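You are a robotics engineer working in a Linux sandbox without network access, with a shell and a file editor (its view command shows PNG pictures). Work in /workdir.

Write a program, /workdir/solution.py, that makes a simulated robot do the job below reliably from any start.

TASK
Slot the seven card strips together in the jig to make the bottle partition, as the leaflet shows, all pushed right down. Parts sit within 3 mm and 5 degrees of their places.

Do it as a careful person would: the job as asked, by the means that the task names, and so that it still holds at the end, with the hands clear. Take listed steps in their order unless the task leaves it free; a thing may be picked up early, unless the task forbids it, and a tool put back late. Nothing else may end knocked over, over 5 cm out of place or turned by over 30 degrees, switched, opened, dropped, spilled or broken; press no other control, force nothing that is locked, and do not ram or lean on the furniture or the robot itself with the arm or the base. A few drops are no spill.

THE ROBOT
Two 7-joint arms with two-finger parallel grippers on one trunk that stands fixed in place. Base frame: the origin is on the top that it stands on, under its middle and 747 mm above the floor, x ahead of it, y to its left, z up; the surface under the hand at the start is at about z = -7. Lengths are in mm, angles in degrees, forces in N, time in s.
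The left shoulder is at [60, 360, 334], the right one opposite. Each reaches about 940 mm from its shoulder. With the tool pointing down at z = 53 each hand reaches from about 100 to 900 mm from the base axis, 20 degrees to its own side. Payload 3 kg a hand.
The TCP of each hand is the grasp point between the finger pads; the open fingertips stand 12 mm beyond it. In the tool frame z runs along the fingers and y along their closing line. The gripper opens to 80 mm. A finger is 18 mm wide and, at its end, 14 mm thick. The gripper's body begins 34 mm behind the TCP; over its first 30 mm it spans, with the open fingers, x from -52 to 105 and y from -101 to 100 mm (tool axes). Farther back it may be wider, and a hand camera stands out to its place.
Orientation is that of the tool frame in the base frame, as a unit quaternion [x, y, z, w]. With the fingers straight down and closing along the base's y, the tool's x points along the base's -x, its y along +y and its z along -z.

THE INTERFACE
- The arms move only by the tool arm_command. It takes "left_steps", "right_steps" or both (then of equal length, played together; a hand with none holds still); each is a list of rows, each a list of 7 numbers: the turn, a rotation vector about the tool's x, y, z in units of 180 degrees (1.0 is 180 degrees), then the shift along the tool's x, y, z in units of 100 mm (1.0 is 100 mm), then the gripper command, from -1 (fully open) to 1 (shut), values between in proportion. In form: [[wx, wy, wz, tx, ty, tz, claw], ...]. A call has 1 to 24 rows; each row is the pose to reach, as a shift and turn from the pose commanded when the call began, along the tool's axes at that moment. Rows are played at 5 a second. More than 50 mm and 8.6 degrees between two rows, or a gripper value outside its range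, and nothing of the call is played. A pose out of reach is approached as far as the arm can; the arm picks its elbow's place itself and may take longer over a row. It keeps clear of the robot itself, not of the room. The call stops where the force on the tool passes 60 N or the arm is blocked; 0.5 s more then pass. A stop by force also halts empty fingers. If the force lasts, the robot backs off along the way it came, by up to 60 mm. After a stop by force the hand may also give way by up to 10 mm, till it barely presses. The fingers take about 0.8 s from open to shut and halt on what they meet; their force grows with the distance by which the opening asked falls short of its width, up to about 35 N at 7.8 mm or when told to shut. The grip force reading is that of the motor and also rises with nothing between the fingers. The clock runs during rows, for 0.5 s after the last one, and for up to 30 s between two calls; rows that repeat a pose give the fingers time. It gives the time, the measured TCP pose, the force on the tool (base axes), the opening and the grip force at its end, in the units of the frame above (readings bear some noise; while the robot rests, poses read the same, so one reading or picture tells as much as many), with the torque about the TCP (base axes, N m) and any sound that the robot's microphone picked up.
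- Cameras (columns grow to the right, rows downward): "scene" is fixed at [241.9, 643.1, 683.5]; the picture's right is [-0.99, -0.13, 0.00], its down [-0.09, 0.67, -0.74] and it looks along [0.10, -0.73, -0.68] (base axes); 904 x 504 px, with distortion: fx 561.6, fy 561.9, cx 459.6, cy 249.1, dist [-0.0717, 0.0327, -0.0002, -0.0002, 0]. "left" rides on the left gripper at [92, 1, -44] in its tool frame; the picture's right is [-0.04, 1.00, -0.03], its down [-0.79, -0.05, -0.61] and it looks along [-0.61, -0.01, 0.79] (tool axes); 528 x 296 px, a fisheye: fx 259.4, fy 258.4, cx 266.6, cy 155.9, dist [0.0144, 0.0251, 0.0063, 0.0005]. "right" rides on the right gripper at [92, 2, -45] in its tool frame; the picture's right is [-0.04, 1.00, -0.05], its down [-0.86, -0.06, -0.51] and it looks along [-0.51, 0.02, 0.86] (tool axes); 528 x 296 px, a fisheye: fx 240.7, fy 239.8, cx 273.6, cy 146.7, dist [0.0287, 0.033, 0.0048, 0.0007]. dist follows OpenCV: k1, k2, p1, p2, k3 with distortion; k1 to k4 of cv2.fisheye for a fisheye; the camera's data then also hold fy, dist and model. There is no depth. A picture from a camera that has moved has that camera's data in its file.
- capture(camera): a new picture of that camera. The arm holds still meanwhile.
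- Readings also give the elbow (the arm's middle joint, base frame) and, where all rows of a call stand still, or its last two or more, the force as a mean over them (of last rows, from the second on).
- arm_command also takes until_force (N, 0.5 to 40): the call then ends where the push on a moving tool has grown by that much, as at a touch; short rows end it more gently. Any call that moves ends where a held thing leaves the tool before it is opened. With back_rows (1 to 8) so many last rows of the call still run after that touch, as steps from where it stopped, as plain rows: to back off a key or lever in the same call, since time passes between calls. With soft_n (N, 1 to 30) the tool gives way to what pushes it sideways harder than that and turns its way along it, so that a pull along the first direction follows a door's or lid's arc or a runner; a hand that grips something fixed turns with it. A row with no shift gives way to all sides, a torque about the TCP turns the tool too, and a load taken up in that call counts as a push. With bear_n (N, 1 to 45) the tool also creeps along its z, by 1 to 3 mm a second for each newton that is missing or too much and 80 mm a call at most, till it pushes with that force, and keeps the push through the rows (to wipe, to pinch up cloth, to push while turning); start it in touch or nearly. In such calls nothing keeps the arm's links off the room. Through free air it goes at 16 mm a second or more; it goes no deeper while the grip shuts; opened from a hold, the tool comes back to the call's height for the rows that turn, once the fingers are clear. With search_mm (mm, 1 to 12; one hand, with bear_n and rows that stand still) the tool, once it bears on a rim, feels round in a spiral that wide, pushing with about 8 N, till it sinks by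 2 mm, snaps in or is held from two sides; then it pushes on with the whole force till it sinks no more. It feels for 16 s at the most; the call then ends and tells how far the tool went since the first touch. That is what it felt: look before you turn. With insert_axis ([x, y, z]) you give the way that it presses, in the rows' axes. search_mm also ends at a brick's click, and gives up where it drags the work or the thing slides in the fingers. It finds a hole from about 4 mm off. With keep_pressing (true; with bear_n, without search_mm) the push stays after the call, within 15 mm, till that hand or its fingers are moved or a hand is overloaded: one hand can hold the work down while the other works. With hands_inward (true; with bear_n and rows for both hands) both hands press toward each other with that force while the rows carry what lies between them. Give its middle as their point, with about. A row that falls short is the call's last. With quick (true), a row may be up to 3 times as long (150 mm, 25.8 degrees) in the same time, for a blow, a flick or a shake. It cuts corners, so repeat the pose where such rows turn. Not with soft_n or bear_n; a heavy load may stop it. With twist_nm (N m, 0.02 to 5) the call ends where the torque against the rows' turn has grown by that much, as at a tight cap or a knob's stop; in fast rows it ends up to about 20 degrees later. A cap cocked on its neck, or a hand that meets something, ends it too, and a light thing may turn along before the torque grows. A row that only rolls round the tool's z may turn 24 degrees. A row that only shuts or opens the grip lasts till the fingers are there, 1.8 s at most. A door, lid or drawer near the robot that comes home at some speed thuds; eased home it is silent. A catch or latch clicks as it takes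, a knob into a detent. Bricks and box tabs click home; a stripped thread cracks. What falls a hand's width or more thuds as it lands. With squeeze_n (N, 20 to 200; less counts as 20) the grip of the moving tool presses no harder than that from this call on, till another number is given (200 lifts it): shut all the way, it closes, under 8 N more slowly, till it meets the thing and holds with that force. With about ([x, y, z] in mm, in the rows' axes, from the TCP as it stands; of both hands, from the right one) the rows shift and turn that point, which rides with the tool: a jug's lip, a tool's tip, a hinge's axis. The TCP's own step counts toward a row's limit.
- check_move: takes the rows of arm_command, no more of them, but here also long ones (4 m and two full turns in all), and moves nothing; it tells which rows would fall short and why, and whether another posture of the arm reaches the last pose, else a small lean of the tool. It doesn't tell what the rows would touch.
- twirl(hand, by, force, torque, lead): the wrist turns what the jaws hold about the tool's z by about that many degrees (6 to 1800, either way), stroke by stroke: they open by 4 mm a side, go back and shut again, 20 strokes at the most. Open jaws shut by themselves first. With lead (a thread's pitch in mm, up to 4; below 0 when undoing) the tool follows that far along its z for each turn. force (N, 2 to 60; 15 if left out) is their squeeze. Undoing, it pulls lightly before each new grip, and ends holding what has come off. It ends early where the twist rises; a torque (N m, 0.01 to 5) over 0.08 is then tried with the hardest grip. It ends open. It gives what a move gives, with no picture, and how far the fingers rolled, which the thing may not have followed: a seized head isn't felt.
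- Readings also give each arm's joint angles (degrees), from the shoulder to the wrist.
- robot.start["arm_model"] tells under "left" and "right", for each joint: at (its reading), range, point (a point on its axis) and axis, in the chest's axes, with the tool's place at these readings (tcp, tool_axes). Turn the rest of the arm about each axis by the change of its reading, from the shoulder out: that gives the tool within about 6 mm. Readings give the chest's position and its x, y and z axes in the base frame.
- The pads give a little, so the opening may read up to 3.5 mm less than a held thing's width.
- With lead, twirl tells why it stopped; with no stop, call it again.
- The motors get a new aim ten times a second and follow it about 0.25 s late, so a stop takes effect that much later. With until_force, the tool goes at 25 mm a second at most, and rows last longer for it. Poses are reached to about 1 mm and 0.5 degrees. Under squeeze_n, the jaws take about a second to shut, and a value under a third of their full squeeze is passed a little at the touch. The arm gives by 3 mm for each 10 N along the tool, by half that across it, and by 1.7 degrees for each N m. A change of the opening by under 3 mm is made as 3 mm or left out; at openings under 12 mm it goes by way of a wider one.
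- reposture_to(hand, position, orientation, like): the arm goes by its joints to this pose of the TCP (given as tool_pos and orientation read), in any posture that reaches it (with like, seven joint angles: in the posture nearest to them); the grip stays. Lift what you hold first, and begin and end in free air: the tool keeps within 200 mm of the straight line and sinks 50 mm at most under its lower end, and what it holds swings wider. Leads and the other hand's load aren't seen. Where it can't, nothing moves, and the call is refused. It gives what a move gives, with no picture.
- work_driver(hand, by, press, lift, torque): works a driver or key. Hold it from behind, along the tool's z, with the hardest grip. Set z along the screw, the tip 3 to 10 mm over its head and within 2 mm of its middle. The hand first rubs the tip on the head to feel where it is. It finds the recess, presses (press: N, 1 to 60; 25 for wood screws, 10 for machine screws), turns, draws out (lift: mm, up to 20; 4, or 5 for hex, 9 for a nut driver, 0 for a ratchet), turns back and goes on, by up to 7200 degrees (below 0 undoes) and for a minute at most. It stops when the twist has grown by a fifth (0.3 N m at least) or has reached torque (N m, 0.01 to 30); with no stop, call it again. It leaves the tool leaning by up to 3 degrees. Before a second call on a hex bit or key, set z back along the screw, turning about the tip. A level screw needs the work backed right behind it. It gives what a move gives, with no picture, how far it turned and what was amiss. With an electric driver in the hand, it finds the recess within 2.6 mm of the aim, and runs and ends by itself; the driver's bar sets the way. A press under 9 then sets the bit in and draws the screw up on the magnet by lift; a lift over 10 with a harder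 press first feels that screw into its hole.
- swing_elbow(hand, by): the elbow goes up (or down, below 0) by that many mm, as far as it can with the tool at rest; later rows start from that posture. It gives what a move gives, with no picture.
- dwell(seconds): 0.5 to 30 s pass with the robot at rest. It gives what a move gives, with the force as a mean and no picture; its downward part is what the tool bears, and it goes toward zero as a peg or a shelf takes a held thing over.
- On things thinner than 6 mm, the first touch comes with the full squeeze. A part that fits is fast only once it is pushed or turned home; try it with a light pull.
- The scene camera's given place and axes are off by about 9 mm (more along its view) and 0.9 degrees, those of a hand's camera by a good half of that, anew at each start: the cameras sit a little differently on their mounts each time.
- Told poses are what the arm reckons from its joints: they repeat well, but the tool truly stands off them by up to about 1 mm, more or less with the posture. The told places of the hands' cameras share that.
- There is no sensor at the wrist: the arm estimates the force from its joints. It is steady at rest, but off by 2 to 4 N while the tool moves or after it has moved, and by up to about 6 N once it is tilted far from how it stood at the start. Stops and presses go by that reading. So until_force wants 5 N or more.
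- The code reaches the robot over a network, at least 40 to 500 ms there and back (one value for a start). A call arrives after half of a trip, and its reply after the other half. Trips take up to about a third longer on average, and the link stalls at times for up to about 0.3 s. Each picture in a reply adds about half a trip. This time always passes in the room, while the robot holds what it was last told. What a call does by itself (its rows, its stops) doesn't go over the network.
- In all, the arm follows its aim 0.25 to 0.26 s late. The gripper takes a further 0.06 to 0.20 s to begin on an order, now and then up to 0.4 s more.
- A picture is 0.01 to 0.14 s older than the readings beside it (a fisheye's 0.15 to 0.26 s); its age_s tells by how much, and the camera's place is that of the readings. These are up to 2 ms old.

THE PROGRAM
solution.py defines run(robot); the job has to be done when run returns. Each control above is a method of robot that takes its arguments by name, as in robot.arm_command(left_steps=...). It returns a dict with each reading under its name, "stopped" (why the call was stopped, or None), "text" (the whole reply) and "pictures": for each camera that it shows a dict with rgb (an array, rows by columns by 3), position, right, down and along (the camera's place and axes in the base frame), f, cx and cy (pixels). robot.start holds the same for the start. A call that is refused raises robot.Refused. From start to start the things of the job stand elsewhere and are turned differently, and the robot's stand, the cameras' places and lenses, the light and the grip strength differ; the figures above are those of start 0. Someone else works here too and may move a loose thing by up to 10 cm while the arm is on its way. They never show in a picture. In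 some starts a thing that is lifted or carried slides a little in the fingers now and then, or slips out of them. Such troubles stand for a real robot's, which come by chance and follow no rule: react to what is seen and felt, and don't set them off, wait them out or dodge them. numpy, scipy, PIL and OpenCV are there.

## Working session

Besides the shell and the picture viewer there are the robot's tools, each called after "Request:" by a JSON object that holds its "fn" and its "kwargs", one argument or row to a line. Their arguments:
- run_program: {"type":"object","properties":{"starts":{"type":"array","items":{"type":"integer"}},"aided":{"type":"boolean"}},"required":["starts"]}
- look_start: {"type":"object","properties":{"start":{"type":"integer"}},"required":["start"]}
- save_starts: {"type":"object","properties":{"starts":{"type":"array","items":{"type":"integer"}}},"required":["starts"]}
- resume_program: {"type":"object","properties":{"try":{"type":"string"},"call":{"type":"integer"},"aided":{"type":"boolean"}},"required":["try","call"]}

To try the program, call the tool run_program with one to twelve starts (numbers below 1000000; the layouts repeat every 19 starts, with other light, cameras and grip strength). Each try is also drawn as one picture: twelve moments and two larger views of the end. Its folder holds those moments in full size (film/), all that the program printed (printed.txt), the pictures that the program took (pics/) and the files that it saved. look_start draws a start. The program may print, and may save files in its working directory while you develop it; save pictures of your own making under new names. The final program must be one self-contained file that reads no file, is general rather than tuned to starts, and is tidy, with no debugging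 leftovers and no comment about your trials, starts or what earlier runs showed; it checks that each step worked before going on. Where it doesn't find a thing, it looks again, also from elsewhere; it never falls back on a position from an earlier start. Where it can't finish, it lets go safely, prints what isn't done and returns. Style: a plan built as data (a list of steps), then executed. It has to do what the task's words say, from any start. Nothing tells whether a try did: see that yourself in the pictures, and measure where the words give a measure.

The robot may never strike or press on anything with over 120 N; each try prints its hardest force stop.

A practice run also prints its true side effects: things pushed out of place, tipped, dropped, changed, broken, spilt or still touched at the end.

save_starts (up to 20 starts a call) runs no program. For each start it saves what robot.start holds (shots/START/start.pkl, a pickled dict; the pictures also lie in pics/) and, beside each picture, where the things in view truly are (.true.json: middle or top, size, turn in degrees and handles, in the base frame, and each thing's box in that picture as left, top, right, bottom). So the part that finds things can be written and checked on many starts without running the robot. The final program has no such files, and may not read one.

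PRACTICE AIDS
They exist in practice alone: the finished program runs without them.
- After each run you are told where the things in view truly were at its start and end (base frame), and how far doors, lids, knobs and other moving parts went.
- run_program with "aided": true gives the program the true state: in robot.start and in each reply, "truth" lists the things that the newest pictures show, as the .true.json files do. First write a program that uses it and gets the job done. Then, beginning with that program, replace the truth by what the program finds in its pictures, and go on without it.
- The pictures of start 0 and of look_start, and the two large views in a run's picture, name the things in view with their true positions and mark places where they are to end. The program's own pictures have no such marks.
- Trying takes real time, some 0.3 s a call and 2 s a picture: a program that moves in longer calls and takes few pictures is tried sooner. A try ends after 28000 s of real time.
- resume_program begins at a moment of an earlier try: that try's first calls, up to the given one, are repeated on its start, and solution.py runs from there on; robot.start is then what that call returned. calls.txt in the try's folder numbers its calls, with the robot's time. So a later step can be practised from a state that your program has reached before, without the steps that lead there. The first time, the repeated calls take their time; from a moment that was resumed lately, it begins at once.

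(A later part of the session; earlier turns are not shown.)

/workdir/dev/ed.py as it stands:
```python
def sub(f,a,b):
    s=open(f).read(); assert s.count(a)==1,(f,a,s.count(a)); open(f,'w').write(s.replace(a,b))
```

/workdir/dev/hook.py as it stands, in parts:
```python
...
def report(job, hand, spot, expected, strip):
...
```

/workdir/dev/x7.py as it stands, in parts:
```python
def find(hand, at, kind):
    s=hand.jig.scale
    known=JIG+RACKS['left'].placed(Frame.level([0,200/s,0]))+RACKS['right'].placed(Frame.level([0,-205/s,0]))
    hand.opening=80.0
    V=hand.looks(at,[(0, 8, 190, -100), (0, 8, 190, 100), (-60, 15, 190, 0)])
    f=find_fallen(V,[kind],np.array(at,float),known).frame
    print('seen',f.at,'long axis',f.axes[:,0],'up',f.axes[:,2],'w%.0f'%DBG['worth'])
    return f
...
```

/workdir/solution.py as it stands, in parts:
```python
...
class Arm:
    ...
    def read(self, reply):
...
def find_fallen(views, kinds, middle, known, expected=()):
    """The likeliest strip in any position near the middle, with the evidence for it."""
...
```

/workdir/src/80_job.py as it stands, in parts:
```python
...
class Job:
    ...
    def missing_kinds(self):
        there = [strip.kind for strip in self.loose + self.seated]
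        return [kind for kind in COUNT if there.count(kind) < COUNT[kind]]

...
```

```bash
cd /workdir && sed -n 900,1320p solution.py
```

```text
        self.eye = self.partner = None

    @property
    def jig(self):
        return self.eye.jig

    @property
    def tool(self):
        """The tool's frame in the jig's."""
        return self.jig.inverse @ self.pose.frame

    def evasions(self, pose):
        """The shifts that would keep the hand off the leaflet, the arms' bases and the trunk."""
        hull = pose.frame.point(HAND_HULL)
        low = ((hull - self.jig.at) @ self.jig.axes)[hull[:, 2] < CRUISE_Z - 35.0]
        yield -np.max(leaflet_depth(low), initial=0.0) * self.jig.axes[:, 0]
        for axis, room in ((self.shoulder, ARM_ROOM), (self.partner.shoulder, ARM_ROOM), (ORIGIN.at, TRUNK_ROOM)):
            away = min((hull - axis) * [1.0, 1.0, 0.0], key=norm)
            yield away * max(room / norm(away) - 1.0, 0.0)

    def overhang(self, pose):
        return sum(map(norm, self.evasions(pose)))

    def cleared(self, pose):
        return pose.shifted(sum(self.evasions(pose))) if self.eye else pose

    def fits(self, pose, gap, obstacles):
        """Whether the arm reaches the pose, and the hand has room there with this opening."""
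        x, share, z = grid((-9, -3, 3, 9), np.linspace(0, 1, 4), np.linspace(FINGERTIP, -30, 7)).T
        finger = np.column_stack([x, gap / 2 + share * np.interp(z, (-20, 0), (27, 14)), z])
        tool = self.jig.inverse @ pose.frame
        return self.strain(pose) < 0.9 and self.overhang(pose) < 5.0 and all(
            obstacles.distance(tool.point(points)).min() > room
            for points, room in ((np.vstack([finger, finger * [1, -1, 1]]), 1.0), (HAND_UNDERSIDE, 3.0)))

    def visit(self, goal):
        """Go to a pose over the work, with the other arm out of the way."""
        self.partner.park()
        floor = self.jig.at[2] + TRAVEL_Z + 2.0 * max(abs(self.aim.bank) - 20.0, abs(goal.bank) - 20.0, 0.0)
        if self.aim.at[2] < floor - 5.0:
            self.go(self.aim.at_height(floor), 20.0)
        if self.aim.at[2] > CRUISE_Z - 10.0:
            self.go(self.within(goal.at_height(CRUISE_Z)), 40.0)
        self.go(goal.at_height(max(goal.at[2], floor)))
        self.mend_posture()

    def awkwardness(self, pose):
        """How hard it is to work at the pose."""
        across = max(-self.sign * pose.at[1] - 150.0, 0.0)
        crowding = max(260.0 - norm((pose.at - self.partner.shoulder)[:2]), 0.0)
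        return 10.0 * self.strain(pose) + self.overhang(pose) + across / 25.0 + crowding / 5.0

    def effort(self, pose):
        """How hard it is to get to the pose and to work there."""
        return (self.awkwardness(pose) + norm(pose.at - self.aim.at) / 200.0
                + abs(self.roll(pose) - self.roll(self.aim)) / 180.0)

    def tips_at(self, point, heading, pitch):
        """The pose that has the fingertips' lowest edge at a point of the jig's frame."""
        pose = Pose(self.jig.point(point), self.jig.yaw + heading, pitch)
        return pose.shifted(-pose.axes @ [-8.0 * np.sign(pitch), 0.0, FINGERTIP])

    def sway(self, goal, reach):
        """Sink or rise to the goal while swaying across and along the jig."""
        rise = self.aim.at[2] - goal.at[2]
        self.play([goal.shifted(self.jig.axes[:, :2] @ (reach * side)).raised(rise * (1.0 - row / len(SWAY)))
                   for row, side in enumerate(SWAY, 1)])

    def press(self, flush):
        """Push down to the pose with shut fingers, as hard as it takes. Returns the heights before and after."""
        self.opening = 0.0
        if norm((self.aim.at - flush.at)[:2]) > 2.2 * PITCH or self.aim.at[2] > flush.at[2] + 90.0:
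            self.visit(flush.raised(50.0))
        self.go(flush.at_height(self.aim.at[2]))
        self.feel(flush.raised(-4.0), 8.0, 2.0)
        first = height = self.pose.at[2] - flush.at[2]
        stalls = 0
        while stalls < len(PRESSING) and height > FLUSH:
            force, sway = PRESSING[stalls]
            sink = GIVE * np.clip(force - self.force[2], 0.0, force)
            self.sway(flush.at_height(self.aim.at[2] - sink), np.array([0.0, sway * (height > 4.0)]))
            before, height = height, min(height, self.pose.at[2] - flush.at[2])
            stalls += before - height < 1.0
        self.go(flush.raised(2.0 * max(first, 0.0) + 12.0), 10.0)
        return first, height

    def set_down(self, goal):
        """Stand the held strip down by feel, and let go of it."""
        if norm((self.aim.at - goal.at)[:2]) > 15.0 or abs(wrap(self.aim.heading - goal.heading)) > 10.0:
            height = self.jig.at[2] + CARRY_Z
            self.go(self.aim.at_height(max(self.aim.at[2], height)), 15.0)
            self.visit(goal.at_height(height))
        self.go(goal.at_height(self.aim.at[2]))
        if not self.feel(goal.raised(20.0), 8.0):
            self.feel(goal.raised(-20.0), 8.0, 1.2)
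        self.sway(goal.at_height(self.pose.at[2] - 1.5), np.array([0.0, 3.0]))
        self.feel(goal.raised(-20.0), 8.0, 1.2)
        self.set_jaws(JAWS)

    def let_go(self):
        """Put down whatever the hand still holds, right where it is."""
        if self.holds:
            self.set_down(Pose(self.aim.at, self.aim.heading).at_height(self.jig.at[2] + TABLE_Z + 3.0 * FINGERTIP))

    def picture(self):
        self.play([self.aim])
        return self.call(self.robot.capture, camera=self.side)["pictures"][self.side]

    def view(self):
        return self.eye.view(self.picture(), self.pose.frame, self.gap)

    def gaze(self, target, heading, slant, distance, aside):
        """The pose that shows the camera a point of the jig's frame. The right hand mirrors the left one's."""
        pose = Pose(self.jig.point(target), self.jig.yaw + self.sign * heading, self.slant - slant)
        offset = turn("ZY", [pose.heading, -slant]) @ [0.0, self.sign * aside, distance]
        return self.cleared(self.within(pose.shifted(offset - pose.axes @ self.camera.at)))

    def look(self, *sight):
        """A view from there, or None if the arm can't get there."""
        pose = self.gaze(*sight)
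        if self.strain(pose) < 0.8 and self.overhang(pose) < 5.0:
            with suppress(OutOfReach):
                self.visit(pose)
                return self.view()
        return None

    def looks(self, target, sights):
        return [view for view in (self.look(target, *sight) for sight in sights) if view]

    def survey(self, x, y):
        """Look down on a spot of the bench from high up. Returns the jig's frame if the picture shows it."""
        self.partner.park()
        self.cruise(self.within(Pose(np.array([x, y, CRUISE_Z]), 0.0, self.slant - 10.0)))
        picture = self.picture()
        for eye in map(Eye, wooden_plates(picture)):
            if eye.learn(eye.view(picture, self.pose.frame, self.gap)):
                return eye.jig
        return None

    def study_jig(self, rough):
        """Look at the jig from all round, to learn the camera's mount and the jig's place. False if that fails."""
        self.eye = Eye(rough)
        if self.span(Pose(rough.at, 0.0)) > FULL_SPAN[1]:
            return False
        for sight in JIG_VIEWS:
            view = self.look(ORIGIN.at, *sight)
            if view and not self.eye.learn(view) and not self.eye.sightings:
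                break
        return len(self.eye.sightings) >= 5


# ---------------------------------------------------------------- a strip in the hand

ONE_CARD = 2.45         # jaws that stay wider than this hold more than one strip
LIFT = 90.0             # a carried strip clears all others
LAST_PUSH = 20.0        # on a held strip that has reached the jig's floor
ALONG = {"long": (0.0, PITCH, -PITCH), "short": (PITCH / 2, -PITCH / 2)}      # grips that stay clear of the slots

# Heights over its place: where a strip first meets something, and from where on it stands by itself.
ENTRY = {"long": 25.0, "short": 57.0}
CAUGHT = {"long": 13.0, "short": 46.0}
# The way down, in stages: till what height, at how many mm a row, and with what sway across and along the jig.
WAY_DOWN = {"long": [(12.0, 0.4, (2.0, 2.0)), (0.0, 1.5, (0.0, 0.0))],
            "short": [(41.0, 0.75, (0.0, 1.8)), (29.0, 1.2, (0.0, 0.0)), (17.0, 0.4, (0.0, 2.0)),
                      (0.0, 0.75, (0.0, 1.0))]}
# What to try while a strip gets no further: by how much the aim may run ahead of it, and the sway.
COAXING = {"long": [(5.0, (0, 0)), (2.0, (3, 3)), (4.0, (3, 3)), (1.0, (4, 4)), (5.0, (3, 3))],
           "short": [(11.0, (0, 0)), (12.0, (0, 3)), (5.0, (0, 4)), (13.0, (2, 3)), (3.0, (3, 4)), (15.0, (0, 3.5))]}


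def half_turned(frame, turned):
    return frame.nudged([0, 0, 0, 0, 0, 180.0 * turned])


def is_caught(strip, place):
    """Whether the strip stands in the slots of the place, so that it only wants pushing down."""
    own = place.frame.inverse @ strip.frame
    along, aside, height = own.point(-UP * HEIGHT / 2) + UP * HEIGHT / 2
    return (strip.kind == place.kind and own.axes[2, 2] > 0.97 and abs(own.axes[0, 0]) > 0.995
            and abs(along) < 4.0 and abs(aside) < 5.0 and height < CAUGHT[place.kind])


@dataclass(frozen=True, eq=False)
class Grip:
    """A way to hold a strip: by which hand, where along it, with what pitch of the tool, and how deep."""
    hand: Hand
    kind: str
    along: float
    pitch: float
    depth: float = 11.0      # of the TCP under the strip's top edge

    @property
    def tool(self):
        """The tool in the strip's frame."""
        return Frame(np.array([self.along, 0.0, HEIGHT / 2 - self.depth]),
                     turn("y", self.pitch) @ FINGERS_DOWN, 1.0 / self.hand.jig.scale)

    def pose(self, frame):
        """The tool's pose that has the strip at this frame."""
        tool = self.hand.jig @ frame @ self.tool
        return Pose.of(tool.at, tool.axes)

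    def cost(self, *frames):
        poses = [self.pose(frame) for frame in frames]
        passed = [pose.raised(by) for pose in poses for by in (0.0, LIFT)]
        return (max(map(self.hand.awkwardness, passed)) + 100.0 * (max(map(self.hand.strain, passed)) > 1.0)
                + abs(self.pitch) / 10.0 + abs(self.along - 5.0) / 10.0
                + sum(abs(self.hand.span(pose) - 470.0) / 300.0 for pose in poses))


class Load:
    """A strip between the fingers, from the grasp to the release."""

    def __init__(self, grip, frame):
        self.hand = hand = grip.hand
        self.kind, self.source, self.way_up = grip.kind, grip.pose(frame), hand.jig.axes @ frame.axes[:, 2]
        hand.opening = JAWS
        hand.visit(self.drawn(65.0))
        hand.go(self.drawn(28.0))
        if hand.feel(self.source, 10.0) and norm(hand.pose.at - self.source.at) > 3.0:
            raise Trouble(f"the fingers met something on their way round a {self.kind} strip")
        hand.set_jaws(0.0)
        self.grip = replace(grip, along=frame.inverse.point(hand.tool.at)[0])
        self.first_gap = hand.gap
        if not 0.5 * CARD < hand.gap < ONE_CARD:
            hand.set_jaws(JAWS)
            raise Trouble(f"the fingers did not get hold of a {self.kind} strip")

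    def drawn(self, by):
        """The tool's pose with the strip drawn so far out of its rack."""
        return self.source.shifted(by * self.way_up)

    def check_hold(self):
        """The pads sink deeper into a strip that has slid partly out from between them."""
        if not self.hand.holds:
            raise Trouble(f"a {self.kind} strip slipped out of the fingers")
        if self.hand.gap < self.first_gap - 0.25:
            raise Trouble(f"a {self.kind} strip slid in the fingers")

    def carry_to(self, home):
        hand = self.hand
        hand.go(self.drawn(20.0), 5.0)
        self.check_hold()
        hand.go(self.drawn(20.0).raised(LIFT - 20.0), 15.0)
        self.check_hold()
        hand.visit(home.raised(LIFT))
        self.check_hold()
        met = hand.feel(home.raised(ENTRY[self.kind] + 4.0), 8.0)
        self.check_hold()
        if met:
            raise Trouble(f"a {self.kind} strip met something over the jig")

    def work_down(self, home):
        """Ease the strip down to its place, swaying it past the slots' mouths, and let go of it."""
        hand, coaxing, stalls = self.hand, COAXING[self.kind], 0
        height = hand.pose.at[2] - home.at[2]
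        while hand.holds and stalls < len(coaxing) and height > (3.0 if stalls else 0.0):
            pace, sway = next(how for till, *how in WAY_DOWN[self.kind] if height >= till * hand.jig.scale)
            lead, more_sway = coaxing[stalls]
            level = max(hand.aim.at[2] - home.at[2] - len(SWAY) * pace, height - lead, -GIVE * LAST_PUSH)
            hand.sway(home.raised(level), np.maximum(sway, more_sway))
            before, height = height, min(height, hand.pose.at[2] - home.at[2])
            stalls = stalls + 1 if before - height < 1.0 else 0
        if height > CAUGHT[self.kind] * hand.jig.scale:
            self.check_hold()
            raise Trouble(f"a {self.kind} strip did not go into its slots")
        hand.play([home.raised(height + 0.5)] * 2)
        hand.set_jaws(JAWS)
        hand.go(home.raised(max(height, 0.0) + 60.0), 15.0)


# ---------------------------------------------------------------- picking up a strip that has fallen

# The trunk's foot and bracket and the arms' base plates, in the base frame; the rest of the bench, in the jig's.
ROBOT_FEET = (box((-52, 52), (-52, 52), (-30, 75)) + box((0, 78), (-30, 30), (-30, 115))
              + box((-90, 152), (255, 465), (-30, 10)) + box((-90, 152), (-465, -255), (-30, 10)))
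OTHERS_ROOM = sum((box(xs, ys, (-30, 15)) for xs, ys in (
    ((-500, 500), (300, 900)), ((-500, 500), (-900, -310)), ((105, 500), (-900, 900)))), NOTHING)
TABLE = box((-900, 900), (-900, 900), (TABLE_Z - 30.0, TABLE_Z))
BANKS = (0.0, 12.0, 22.0, 28.0, 34.0, 45.0)
HOLDS = (20.0, 15.0, 12.0, 10.0, 8.0)      # how far the fingertips go past the strip's edge
TEETH = {"long": (0, 38, -38, 73, -73, 85, -85), "short": (19, -19, 52, -52, 63, -63, 70, -70)}

# A strip's sides by their angle from the top edge, with the cost of taking it there. For handing it over from there:
# the slant of both tools, the pitch of the new grip and its side.
SIDES = {0: 0.0, 90: 6.0, 180: 4.0, 270: 4.0}
HANDING = {90: (45.0, 0.0, 180), 180: (80.0, 20.0, 0), 270: (45.0, 0.0, 0)}
MEETING = np.array([400.0, 0.0, 400.0])

# Ways to push with the fingers: the tool's heading against the push, the opening, and how far they stand out ahead.
PUSHERS = ((0.0, 20.0, 9.0), (180.0, 20.0, 9.0), (90.0, 0.0, 14.0), (-90.0, 0.0, 14.0))
SHOVE_STEP = 5.0
POOR_GRASP = 12.0      # from this cost on, it may pay to push the strip to a better spot first


@dataclass(frozen=True, eq=False)
class Grasp:
    """A way to take a fallen strip by one of its sides."""
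    cost: float
    grip: Grip
    side: int
    pose: Pose
    opening: float


@dataclass(frozen=True, eq=False)
class Shove:
    """A way to push a fallen strip along."""
    cost: float
    hand: Hand
    opening: float
    poses: list


def side_up(kind, side):
    """In a strip's frame, the frame of a like strip that has its top edge where this one has the side."""
    reach = (LENGTH[kind] - HEIGHT) / 2 if side % 180 else 0.0
    return ORIGIN.nudged([0, 0, 0, 0, side, 0]) @ Frame.level(reach * UP)


class Rescue:
    """One step toward getting a fallen strip back into a rack."""

    def __init__(self, job, strip, place):
        self.job, self.hands, self.obstacles = job, job.hands, job.obstacles
        self.kind, self.frame, self.place = strip.kind, strip.frame, place

    @property
    def is_astride(self):
        (x, y, _), (along, _, upright) = np.abs(self.frame.at), np.diag(self.frame.axes)
        return self.kind == self.place.kind == "short" and x < 6.0 and y < 87.0 and min(abs(along), upright) > 0.97

    def choose(self):
        """The next thing to do: to lift the strip, or else to push it to a better spot. None if there is no way."""
        grasp = next(self.grasps(self.frame), None)
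        remedies = [(self.shift if self.is_astride else self.lift, grasp)] if grasp else []
        if not grasp or grasp.cost > POOR_GRASP:
            remedies += [(self.push, shove) for shove in self.shoves()]
        return min(remedies, key=lambda remedy: remedy[1].cost, default=None)

    def grasps(self, lying):
        """Ways to get the fingers round an edge of the strip if it has this frame, the easiest first."""
        options = []
        for side, turned, bank, hold in itertools.product(SIDES, (False, True), BANKS, HOLDS):
            frame = half_turned(lying, turned) @ side_up(self.kind, side)
            _, slope, lean = Rotation.from_matrix(frame.axes).as_euler("ZYX", degrees=True)
            skew = lean - np.copysign(bank, lean)
            _, sine, cosine = np.abs(turn("x", skew)[:, 2])
            if abs(lean) < bank or abs(skew) > 72.0 or abs(slope) > 35.0 or hold > 30.0 * cosine:
                continue
            under, over = 4.0 + 2.0 * cosine, 4.0 + (2.0 + hold * sine) / cosine      # from the edge to each finger
            held = frame.nudged([0, 0, 0, -skew, 0, 0], UP * HEIGHT / 2)
            held = held.nudged([0, np.copysign(over - under, skew) / 2, 0, 0, 0, 0])
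            spots = (around(15.0, 15.0), around(30.0, 15.0)) if side % 180 else (TEETH[self.kind], (0.0, 15.0))
            for hand, along, pitch in itertools.product(self.hands, *spots):
                grip = Grip(hand, self.kind, along, pitch, hold - FINGERTIP)
                cost = grip.cost(held) - hold / 3.0 + (skew / 25.0) ** 2 + bank / 15.0 + SIDES[side]
                options.append(Grasp(cost + self.job.whim(), grip, side, grip.pose(held), under + over))
        firm = self.job.firm + TABLE
        for grasp in sorted(options, key=lambda grasp: grasp.cost):
            hand = grasp.grip.hand
            if hand.fits(grasp.pose, grasp.opening - 12.0, firm) and all(
                    hand.fits(grasp.pose.backed(by), grasp.opening, self.obstacles) for by in (0.0, 30.0)):
                yield grasp

    def seize(self, grasp, deeper=0.0):
        hand, near, goal = grasp.grip.hand, grasp.pose.backed(30.0), grasp.pose.backed(-deeper)
        hand.opening = grasp.opening
        hand.visit(near.raised(20.0))
        met = hand.feel(near, 8.0) or hand.feel(goal, 6.0, 2.5)
        if met and norm(hand.pose.at - goal.at) > 8.0 + deeper:
            raise Trouble(f"the fingers did not get round the fallen {self.kind} strip")
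        # The jaws shut gently and bit by bit, and the hand gives way upward as they turn the strip on edge.
        for opening in (*np.arange(grasp.opening - 3.5, 13.0, -3.5), 0.0):
            hand.opening = opening
            hand.play([hand.aim.raised(max(hand.pose.at[2] - hand.aim.at[2] - 2.0, 0.0))], squeeze_n=GENTLE_SQUEEZE)

    def shift(self, grasp):
        """Slide a strip that is astride the long ones over to its place, as lifting it might pull them out."""
        self.seize(grasp, deeper=18.0)
        hand = grasp.grip.hand
        goal = hand.tool.at[1] + self.place.frame.at[1] - self.frame.at[1]
        for _ in range(30):
            rest = np.clip(goal - hand.tool.point([0.0, 0.0, 25.0])[1], -5.0, 5.0)
            if abs(rest) < 1.0 or norm(hand.force) > 30.0:
                break
            hand.play(hand.path(hand.aim.shifted(rest * hand.jig.axes[:, 1]), 1.0))
        hand.play([replace(hand.aim, at=hand.pose.at)])
        hand.set_jaws(JAWS)

    def hoist(self, hand, by):
        """Rise so slowly that the jaws keep up with the strip as it turns between them."""
        clear = hand.aim.raised(by)
        for _ in range(6):
            hand.play(hand.path(clear, by / 110.0), squeeze_n=GENTLE_SQUEEZE)
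            if hand.pose.is_near(clear):
                return
        raise Trouble(f"the fallen {self.kind} strip is stuck")

    def lift(self, grasp):
        self.seize(grasp)
        grip, hand = grasp.grip, grasp.grip.hand
        self.hoist(hand, LENGTH[self.kind] if grasp.side % 180 else HEIGHT)
        if hand.gap > ONE_CARD and not grasp.side:
            self.part(grip)
        self.job.shelve(self.hand_over(grip, grasp.side))

    def part(self, grip):
        """Of two strips that came up together, put the lower one back into its slot and take the higher one."""
        hand = grip.hand
        slot = min(self.job.slots, key=lambda slot: norm(slot.at - hand.tool.at))
        self.job.set_down(grip, [slot])
        self.job.loose.append(Strip(self.kind, slot))
        for _ in range(6):
            hand.go(hand.aim.raised(5.0))
            hand.set_jaws(0.0)
            if hand.gap < ONE_CARD:
                return
            hand.set_jaws(JAWS)

    def hand_over(self, grip, side):
```

```bash
cd /workdir && sed -n 1320,1680p solution.py
```

```text
    def hand_over(self, grip, side):
        """Pass a strip that is held by another side from hand to hand, till it is held by its top edge."""
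        if not side:
            return grip
        giver, taker = grip.hand, grip.hand.partner
        if not giver.holds:
            raise Trouble(f"the fingers do not hold the {self.kind} strip")
        slant, pitch, next_side = HANDING[side]
        offer = Pose(MEETING + [0.0, 30.0 * giver.sign, 0.0], -90.0 * giver.sign, grip.pitch - slant)
        frame = taker.jig.inverse @ offer.frame @ (side_up(self.kind, side) @ grip.tool).inverse
        frame = half_turned(frame @ side_up(self.kind, next_side), True)
        grip = max((Grip(taker, self.kind, along, pitch) for along in ALONG[self.kind]),
                   key=lambda grip: norm(grip.pose(frame).at - offer.at))
        poses = {giver: offer, taker: grip.pose(frame)}
        taker.opening = 30.0
        for hand, pose in poses.items():
            hand.cruise(pose.backed(120.0))
        giver.go(offer)
        taker.go(poses[taker].backed(50.0))
        taker.feel(poses[taker], 10.0)
        taker.set_jaws(0.0)
        if taker.holds:
            giver.set_jaws(30.0)
        for hand, pose in poses.items():
            hand.go(pose.backed(120.0), 15.0)
        return self.hand_over(grip, next_side)

    def course(self, way):
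        """The frames that the strip passes if it is pushed that way, till it is blocked or would slide off."""
        face = grid(np.linspace(-0.5, 0.5, 31) * LENGTH[self.kind], 0, around(HEIGHT / 2, 4.0))
        frame, ground = self.frame, self.job.known + ROBOT_FEET.placed(self.hands[0].jig.inverse)
        while abs(frame.axes[2, 1]) > 0.96 and norm(frame.at - self.frame.at) < 120.0:
            yield frame
            points = frame.point(face) + SHOVE_STEP * way
            rises = ground.tops(points) + CARD / 2 - frame.at[2]
            offsets = face @ frame.axes.T
            if (rises - offsets[:, 2]).max() > 7.0 or leaflet_depth(points).max() > 30.0:
                return
            # It sinks till its middle is as low as it can be: the unknowns are its two slopes and its rise.
            *slopes, rise = linprog(UP, -(offsets * [1, 1, 0] + UP), -rises, bounds=(None, None)).x
            normal = (UP - [*slopes, 0.0]) * np.sign(frame.axes[2, 1])
            frame = Frame(frame.at + SHOVE_STEP * way + rise * UP, swing(frame.axes[:, 1], normal) @ frame.axes)

    def pushes(self, side):
        """The strip's course if that side is pushed, and ways to push there, each as far as the hand has room."""
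        edge = side_up(self.kind, side) @ Frame.level(UP * HEIGHT / 2)
        x, y, _ = -(self.frame @ edge).axes[:, 2]
        heading = np.degrees(np.arctan2(y, x))
        way = turn("z", heading)[:, 0]
        frames, shoves = list(self.course(way)), []
        track = np.array([(frame @ edge).at for frame in [self.frame, *frames]]) - 6.0 * UP
        track[0] -= SHOVE_STEP * way
        track[:, 2] = np.minimum.accumulate(track[:, 2])
        for hand, (turned, gap, half_width), rise in itertools.product(self.hands, PUSHERS, (0.0, 8.0)):
            poses = [hand.tips_at(at - half_width * way, heading + turned, 0.0) for at in track]
            poses = itertools.takewhile(lambda pose: hand.fits(pose.raised(rise), gap, self.obstacles + TABLE), poses)
            shoves.append(Shove(rise / 4.0 + 3.0 * (gap == 0.0) + self.job.whim(), hand, gap, list(poses)))
        return frames, shoves

    def shoves(self):
        """Ways to push the strip to where it can be grasped."""
        for frames, shoves in map(self.pushes, SIDES):
            for number in range(2, max(len(shove.poses) for shove in shoves) - 1, 2):
                grasp = next(self.grasps(frames[number]), None)
                for shove in shoves:
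                    if grasp and len(shove.poses) > number + 1:
                        cost = shove.cost + grasp.cost + 3.0 + number / 8.0
                        yield replace(shove, cost=cost, poses=shove.poses[:number + 2])

    def push(self, shove):
        """Lower the fingers behind the strip's edge, onto the ground if that is near, and push the strip along."""
        hand, first = shove.hand, shove.poses[0]
        hand.opening = shove.opening
        hand.visit(first)
        met = hand.feel(first.raised(20.0), 8.0) or hand.feel(first, 6.0, 1.5)
        rise = met * (hand.pose.at[2] - first.at[2] - 0.5)
        if rise > 9.0:
            raise Trouble(f"the fingers did not get behind the fallen {self.kind} strip")
        hand.play([first.raised(rise)] * 2)
        hand.feel(shove.poses[-1].raised(rise), 8.0, 2.5)
        hand.go(hand.aim.shifted(first.at - shove.poses[2].at).raised(5.0), 5.0)


# ---------------------------------------------------------------- the job

RACK_Y = {"left": 207.0, "right": -207.0}      # a rack stands about here, beyond each end of the jig
COUNT = {"long": 3, "short": 4}
SURVEY_SPOTS = [(x, y) for x in (340, 440) for y in (-100, -330, 100, 300)]      # in the base frame
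SEARCH_SPOTS = grid(-20, around(220, 110), 15)
LIKELY, SURE = 8.0, 14.0      # evidence for a fallen strip
PATIENCE = 30                 # tries at picking up fallen strips, in all


def attempt(action, *arguments):
    """Do something that may not work out. False if it doesn't."""
    try:
        action(*arguments)
    except Trouble as trouble:
        print(f"Setback: {trouble}.")
        return False
    return True


class Job:
    """The two hands, the strips that still stand in the racks, and those that are in the jig."""

    def __init__(self, robot):
        self.robot = robot
        self.arms = self.hands = left, right = Hand(robot, "left"), Hand(robot, "right")
        left.partner, right.partner = right, left
        self.racks, self.loose, self.seated = {}, [], []
        self.upset, self.rescues, self.dice = False, 0, np.random.default_rng(0)

    @property
    def busy_hand(self):
        return min(self.hands, key=lambda hand: hand.aim.at[2])

    @property
    def slots(self):
        return [rack @ Frame.level([0.0, y, RACK_Z + HEIGHT / 2])
                for side, rack in self.racks.items() for y in RACK_SLOTS[side]]

    @property
    def firm(self):
        return sum((RACKS[side].placed(frame) for side, frame in self.racks.items()), JIG + shapes_of(self.seated))

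    @property
    def known(self):
        return self.firm + shapes_of(self.loose)

    @property
    def obstacles(self):
        return self.known + OTHERS_ROOM + ROBOT_FEET.placed(self.busy_hand.jig.inverse)

    def whim(self):
        """A made-up cost that grows with each rescue, so that what has failed is not just done again."""
        return min(self.rescues - 1.0, 6.0) * self.dice.random()

    def find_jig(self):
        for x, y in SURVEY_SPOTS:
            rough = self.arms[y < 0].survey(x, y)
            hands = [hand for hand in self.arms if rough and hand.study_jig(rough)]
            if hands:
                self.hands = hands
                if len(hands) == 1:
                    hands[0].partner.eye = Eye(hands[0].jig)
                return
        raise Trouble("the jig is not to be found")

    def looks(self, target, sights, favourite=None):
        """At least two views of a point of the jig's frame, by the favourite hand or else the handiest."""
        def cost(hand):
            return hand is not favourite, sum(hand.effort(hand.gaze(target, *sight)) for sight in sights)
        for hand in sorted(self.hands, key=cost):
            views = hand.looks(target, sights)
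            if len(views) > 1:
                return views
        raise Trouble("neither hand gets a view of the work")

    def find_strips(self):
        self.loose = []
        for side in sorted(RACKS, key=lambda side: side != self.busy_hand.side):
            middle = (0.0, RACK_Y[side])
            views = self.looks([*middle, 50.0], [(0, 8, 190, -125), (0, 8, 190, 125)])
            strips = find_standing(views, middle, (100.0, 80.0), self.seated)
            if side not in self.racks:
                self.racks[side] = find_rack(views, RACKS[side], middle, self.known + shapes_of(strips))
            self.loose += [strip for strip in strips
                           if any(abs(strip.frame.at[1] - slot.at[1]) < 6.0 for slot in self.slots)]

    def choose(self, strips, place):
        """The easiest way to bring one of the strips to the place: the strip, the grip, and its frames at both ends."""
        options = [(strip, Grip(hand, strip.kind, along, pitch),
                    half_turned(strip.frame, turned), half_turned(place.frame, laid_turned))
                   for strip in strips for hand, along, pitch, turned, laid_turned in itertools.product(
                       self.hands, ALONG[strip.kind], (0.0, 10.0, 17.0, 24.0, -8.0), (False, True), (False, True))]
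        return min(options, key=lambda option: option[1].cost(*option[2:]) + abs(option[2].yaw) / 180.0
                   + 0.5 * (option[1].hand is not self.busy_hand))

    def pick(self, place):
        """Take hold of a strip for the place, after a last look at it. Returns it with the tool's pose there."""
        strips = [strip for strip in self.loose if strip.kind == place.kind]
        if not strips:
            raise Trouble(f"no {place.kind} strip stands in a rack")
        strip, grip, *_ = self.choose(strips, place)
        self.loose.remove(strip)
        views = self.looks(strip.frame.at + 25.0 * UP, [(0, 12, 165, -95), (0, 12, 165, 95)], grip.hand)
        seen = find_standing(views, strip.frame.at[:2], (45.0, 5.0), self.loose + self.seated)
        if not seen or seen[0].kind != place.kind:
            raise Trouble(f"a {place.kind} strip no longer stands where it did")
        _, grip, source, target = self.choose(seen[:1], place)
        load = Load(grip, source)
        return load, load.grip.pose(target)

    def slot_in(self, place):
        """Bring a strip from its rack to the place, after tidying up if the last try at that went wrong."""
        if self.upset:
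            self.tidy_up(place)
        if place not in self.seated:
            self.upset = True
            self.bring(*self.pick(place))
            self.seated.append(place)
        self.upset = False

    def bring(self, load, home):
        try:
            load.carry_to(home)
            load.work_down(home)
        except Trouble:
            if load.hand.holds:
                self.shelve(load.grip)
            raise

    def set_down(self, grip, frames):
        """Stand the held strip at the handiest of the frames, and return that one."""
        hand, obstacles = grip.hand, self.obstacles
        if not hand.holds:
            raise Trouble(f"the fingers do not hold the {grip.kind} strip")

        def cost(option):
            pose = grip.pose(half_turned(*option))
            cramped = not hand.fits(pose, 0.0, obstacles)
            return hand.effort(pose) + 10.0 * hand.strain(pose.raised(LIFT)) + 20.0 * cramped
        frame, turned = min(itertools.product(frames, (False, True)), key=cost)
        hand.set_down(grip.pose(half_turned(frame, turned)))
        return frame

    def shelve(self, grip):
        """Stand the held strip in a free slot of a rack."""
        self.set_down(grip, [slot for slot in self.slots
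                             if all(abs(strip.frame.at[1] - slot.at[1]) > 17.0 for strip in self.loose)])

    def missing_kinds(self):
        there = [strip.kind for strip in self.loose + self.seated]
        return [kind for kind in COUNT if there.count(kind) < COUNT[kind]]

    def search(self, near, expected):
        """Look for a missing strip, first about the given point and then all over the work place."""
        spots, finds = SEARCH_SPOTS + self.dice.uniform(-1.0, 1.0, 3) * [20.0, 35.0, 0.0], [(LIKELY, None)]
        for spot in [near, *sorted(spots, key=lambda spot: norm(spot - near))]:
            worth, strip = self.look_for_strip(spot, expected)
            if worth > 0.7 * LIKELY and norm((strip.frame.at - spot)[:2]) > 60.0:
                worth, strip = self.look_for_strip(strip.frame.at, [strip])
            finds.append((worth, strip))
            if worth > SURE:
                break
        return max(finds, key=lambda find: find[0])[1]

    def look_for_strip(self, spot, expected):
        spot = np.clip(spot, [-100.0, -260.0, 0.0], [0.0, 260.0, 15.0])
        hand = min(self.hands, key=lambda hand: abs(hand.span(Pose(hand.jig.point(spot + 120.0 * UP), 0.0)) - 450.0))
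        hand.opening = 80.0
        views = hand.looks(spot, [(0, 15, 215, -115), (0, 35, 225, 0), (0, 15, 215, 115), (-70, 0, 205, 70)])
        find = find_fallen(views, self.missing_kinds(), spot, self.known, expected) if len(views) > 1 else (0.0, None)
        return find

    def tidy_up(self, place):
        """Take stock after a setback, and stand what has fallen in a rack again, unless it fell into its place."""
        near, expected = self.busy_hand.tool.at, [place]
        while self.rescues < PATIENCE:
            self.let_go()
            self.find_strips()
            strip = self.missing_kinds() and self.search(near, expected)
            if not strip:
                return
            self.rescues += 1
            if place not in self.seated and is_caught(strip, place):
                self.seated.append(place)
                self.push_down(place)
            else:
                remedy = Rescue(self, strip, place).choose()
                if not remedy:
                    print(f"For now the fingers cannot get at a fallen {strip.kind} strip.")
                    return
                attempt(*remedy)
            near, expected = strip.frame.at, [strip]

    def push_down(self, place):
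        """Press on the strip's top edge, and feel that it is right down at both ends. True if it gave way."""
        befores, afters = np.transpose([self.press(place.frame.point([along, 0.0, HEIGHT / 2]))
                                        for along in (0.0, -PITCH, PITCH)])
        if max(afters[1:]) > 2.0:
            raise Trouble(f"a {place.kind} strip stays {max(afters[1:]):.0f} mm high")
        return max(befores - afters) > 1.0

    def press(self, point):
        """Press on a point of the jig's frame, askew so that no strip gets between the fingers."""
        options = [(hand, hand.tips_at(point, heading, pitch)) for hand, heading, pitch in itertools.product(
            self.hands, range(-150, 180, 30), (0.0, 12.0, 24.0)) if heading % 90]
        hand, flush = min(options, key=lambda option: option[0].effort(option[1]) + option[1].pitch / 12.0)
        return hand.press(flush)

    def inspect(self):
        """Look the partition over, and press again what seems to have come up meanwhile."""
        high = [place for place, rise in self.rises(self.seated) if rise > 1.8]
        if any([self.push_down(place) for place in high]):
            raise Trouble("a strip had come up again")

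    def rises(self, places):
        """For each place, how far the higher end of its strip stands above it."""
        views = self.busy_hand.looks(30.0 * UP, [(0, 30, 175, -70), (0, 0, 175, 70), (-90, 10, 185, 0)])
        for place in places:
            fit = fit_seated(views, place, [other for other in self.seated if other is not place])
            ends = [[end * LENGTH[place.kind] / 2, 0.0, 0.0] for end in (1, -1)]
            yield place, np.max((fit.frame.point(ends) - place.frame.point(ends))[:, 2]) * (place.kind == "short")

    def clear_hands(self):
        for hand in (self.busy_hand, self.busy_hand.partner):
            hand.park()

    def let_go(self):
        for hand in self.arms:
            hand.let_go()


# ---------------------------------------------------------------- the plan

@dataclass(frozen=True)
class Step:
    words: str
    action: Callable
    arguments: tuple = ()
    tries: int = 4

    def perform(self, job):
        """Try the step till it works. False if it doesn't."""
        return any(attempt(self.action, job, *self.arguments) for _ in range(self.tries))


# The leaflet's steps: the long strips with their slots up, then the inner and the outer short ones with theirs down.
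LEAFLET = [("long", [("far", PITCH, 0.0), ("middle", 0.0, 0.0), ("near", -PITCH, 0.0)]),
           ("short", [("inner left", 0.0, 0.5 * PITCH), ("inner right", 0.0, -0.5 * PITCH)]),
           ("short", [("outer left", 0.0, 1.5 * PITCH), ("outer right", 0.0, -1.5 * PITCH)])]


def make_plan():
    plan = [Step("find the jig", Job.find_jig), Step("find the strips", Job.find_strips)]
    for kind, places in LEAFLET:
        for name, x, y in places:
            place = Strip(kind, Frame.level([x, y, HEIGHT / 2], 90.0 if kind == "long" else 0.0))
            plan.append(Step(f"slot in the {name} {kind} strip", Job.slot_in, (place,), tries=9))
            if kind == "short":
                plan.append(Step(f"push the {name} {kind} strip right down", Job.push_down, (place,)))
        plan.append(Step("check that all strips so far are right down", Job.inspect))
    return plan + [Step("take the hands clear", Job.clear_hands)]


def run(robot):
    job, plan = Job(robot), make_plan()
    for number, step in enumerate(plan):
        if not step.perform(job):
            print("Not done: " + "; ".join(rest.words for rest in plan[number:]) + ".")
            attempt(job.let_go)
            attempt(job.clear_hands)
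            return
    print("The partition is made, with all seven strips right down.")
```

```bash
cd /workdir && grep -n -B2 -A4 "find = find_fallen" src/80_job.py; cat dev/build.py; cat dev/ed.py
```

```text
178-        self.robot.tag = f'fallen {self.robot.n}'  #dev
179-        views = hand.looks(spot, [(0, 15, 215, -115), (0, 35, 225, 0), (0, 15, 215, 115), (-70, 0, 205, 70)])
180:        find = find_fallen(views, self.missing_kinds(), spot, self.known, expected) if len(views) > 1 else (0.0, None)
181-        report(self, hand, spot, expected, find[1])  #dev
182-        return find
183-
184-    def tidy_up(self, place):
import sys,glob,pickle,base64
# usage: build.py dev1.py [dev2.py ...] [RUN:CALL]
src=''.join(open(f).read() for f in sorted(glob.glob('src/*.py')))
res=''
if sys.argv[1:]==['final']:
    src=''.join(l[6:] if l.startswith('#final') else l for l in src.splitlines(True) if not l.rstrip().endswith('#dev'))
    open('solution.py','w').write(src); compile(src,'solution.py','exec'); sys.exit()
for a in sys.argv[1:]:
    if ':' in a:
        run,n=a.split(':'); res="\nRESUME = %r\n"%base64.b64encode(pickle.load(open(f'runs/{run}/states.pkl','rb'))[int(n)])+f'RESUME_AT = {n}\n'
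    else: src+='\n'+open(a).read()
open('solution.py','w').write(src+open('dev/hook.py').read()+res)
compile(open('solution.py').read(),'solution.py','exec')
def sub(f,a,b):
    s=open(f).read(); assert s.count(a)==1,(f,a,s.count(a)); open(f,'w').write(s.replace(a,b))
```

```bash
cd /workdir && python3 - <<'E'
exec(open('dev/ed.py').read())
sub('src/80_job.py',"""        find = find_fallen(views, self.missing_kinds(), spot, self.known, expected) if len(views) > 1 else (0.0, None)
        report(self, hand, spot, expected, find[1])  #dev
        return find
""","""        find = find_fallen(views, self.missing_kinds(), spot, self.known, expected) if len(views) > 1 else (0.0, None)  #dev
        report(self, hand, spot, expected, find[1])  #dev
        return find  #dev
#final        return find_fallen(views, self.missing_kinds(), spot, self.known, expected) if len(views) > 1 else (0.0, None)
""")
E
python3 dev/build.py final && awk 'length>120' solution.py | wc -l && grep -n -A8 "def look_for_strip" solution.py && cp solution.py old/final_b.py && cp -r src old/src_v6
```

```text
0
1568:    def look_for_strip(self, spot, expected):
1569-        spot = np.clip(spot, [-100.0, -260.0, 0.0], [0.0, 260.0, 15.0])
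1570-        hand = min(self.hands, key=lambda hand: abs(hand.span(Pose(hand.jig.point(spot + 120.0 * UP), 0.0)) - 450.0))
1571-        hand.opening = 80.0
1572-        views = hand.looks(spot, [(0, 15, 215, -115), (0, 35, 225, 0), (0, 15, 215, 115), (-70, 0, 205, 70)])
1573-        return find_fallen(views, self.missing_kinds(), spot, self.known, expected) if len(views) > 1 else (0.0, None)
1574-
1575-    def tidy_up(self, place):
1576-        """Take stock after a setback, and stand what has fallen in a rack again, unless it fell into its place."""
```

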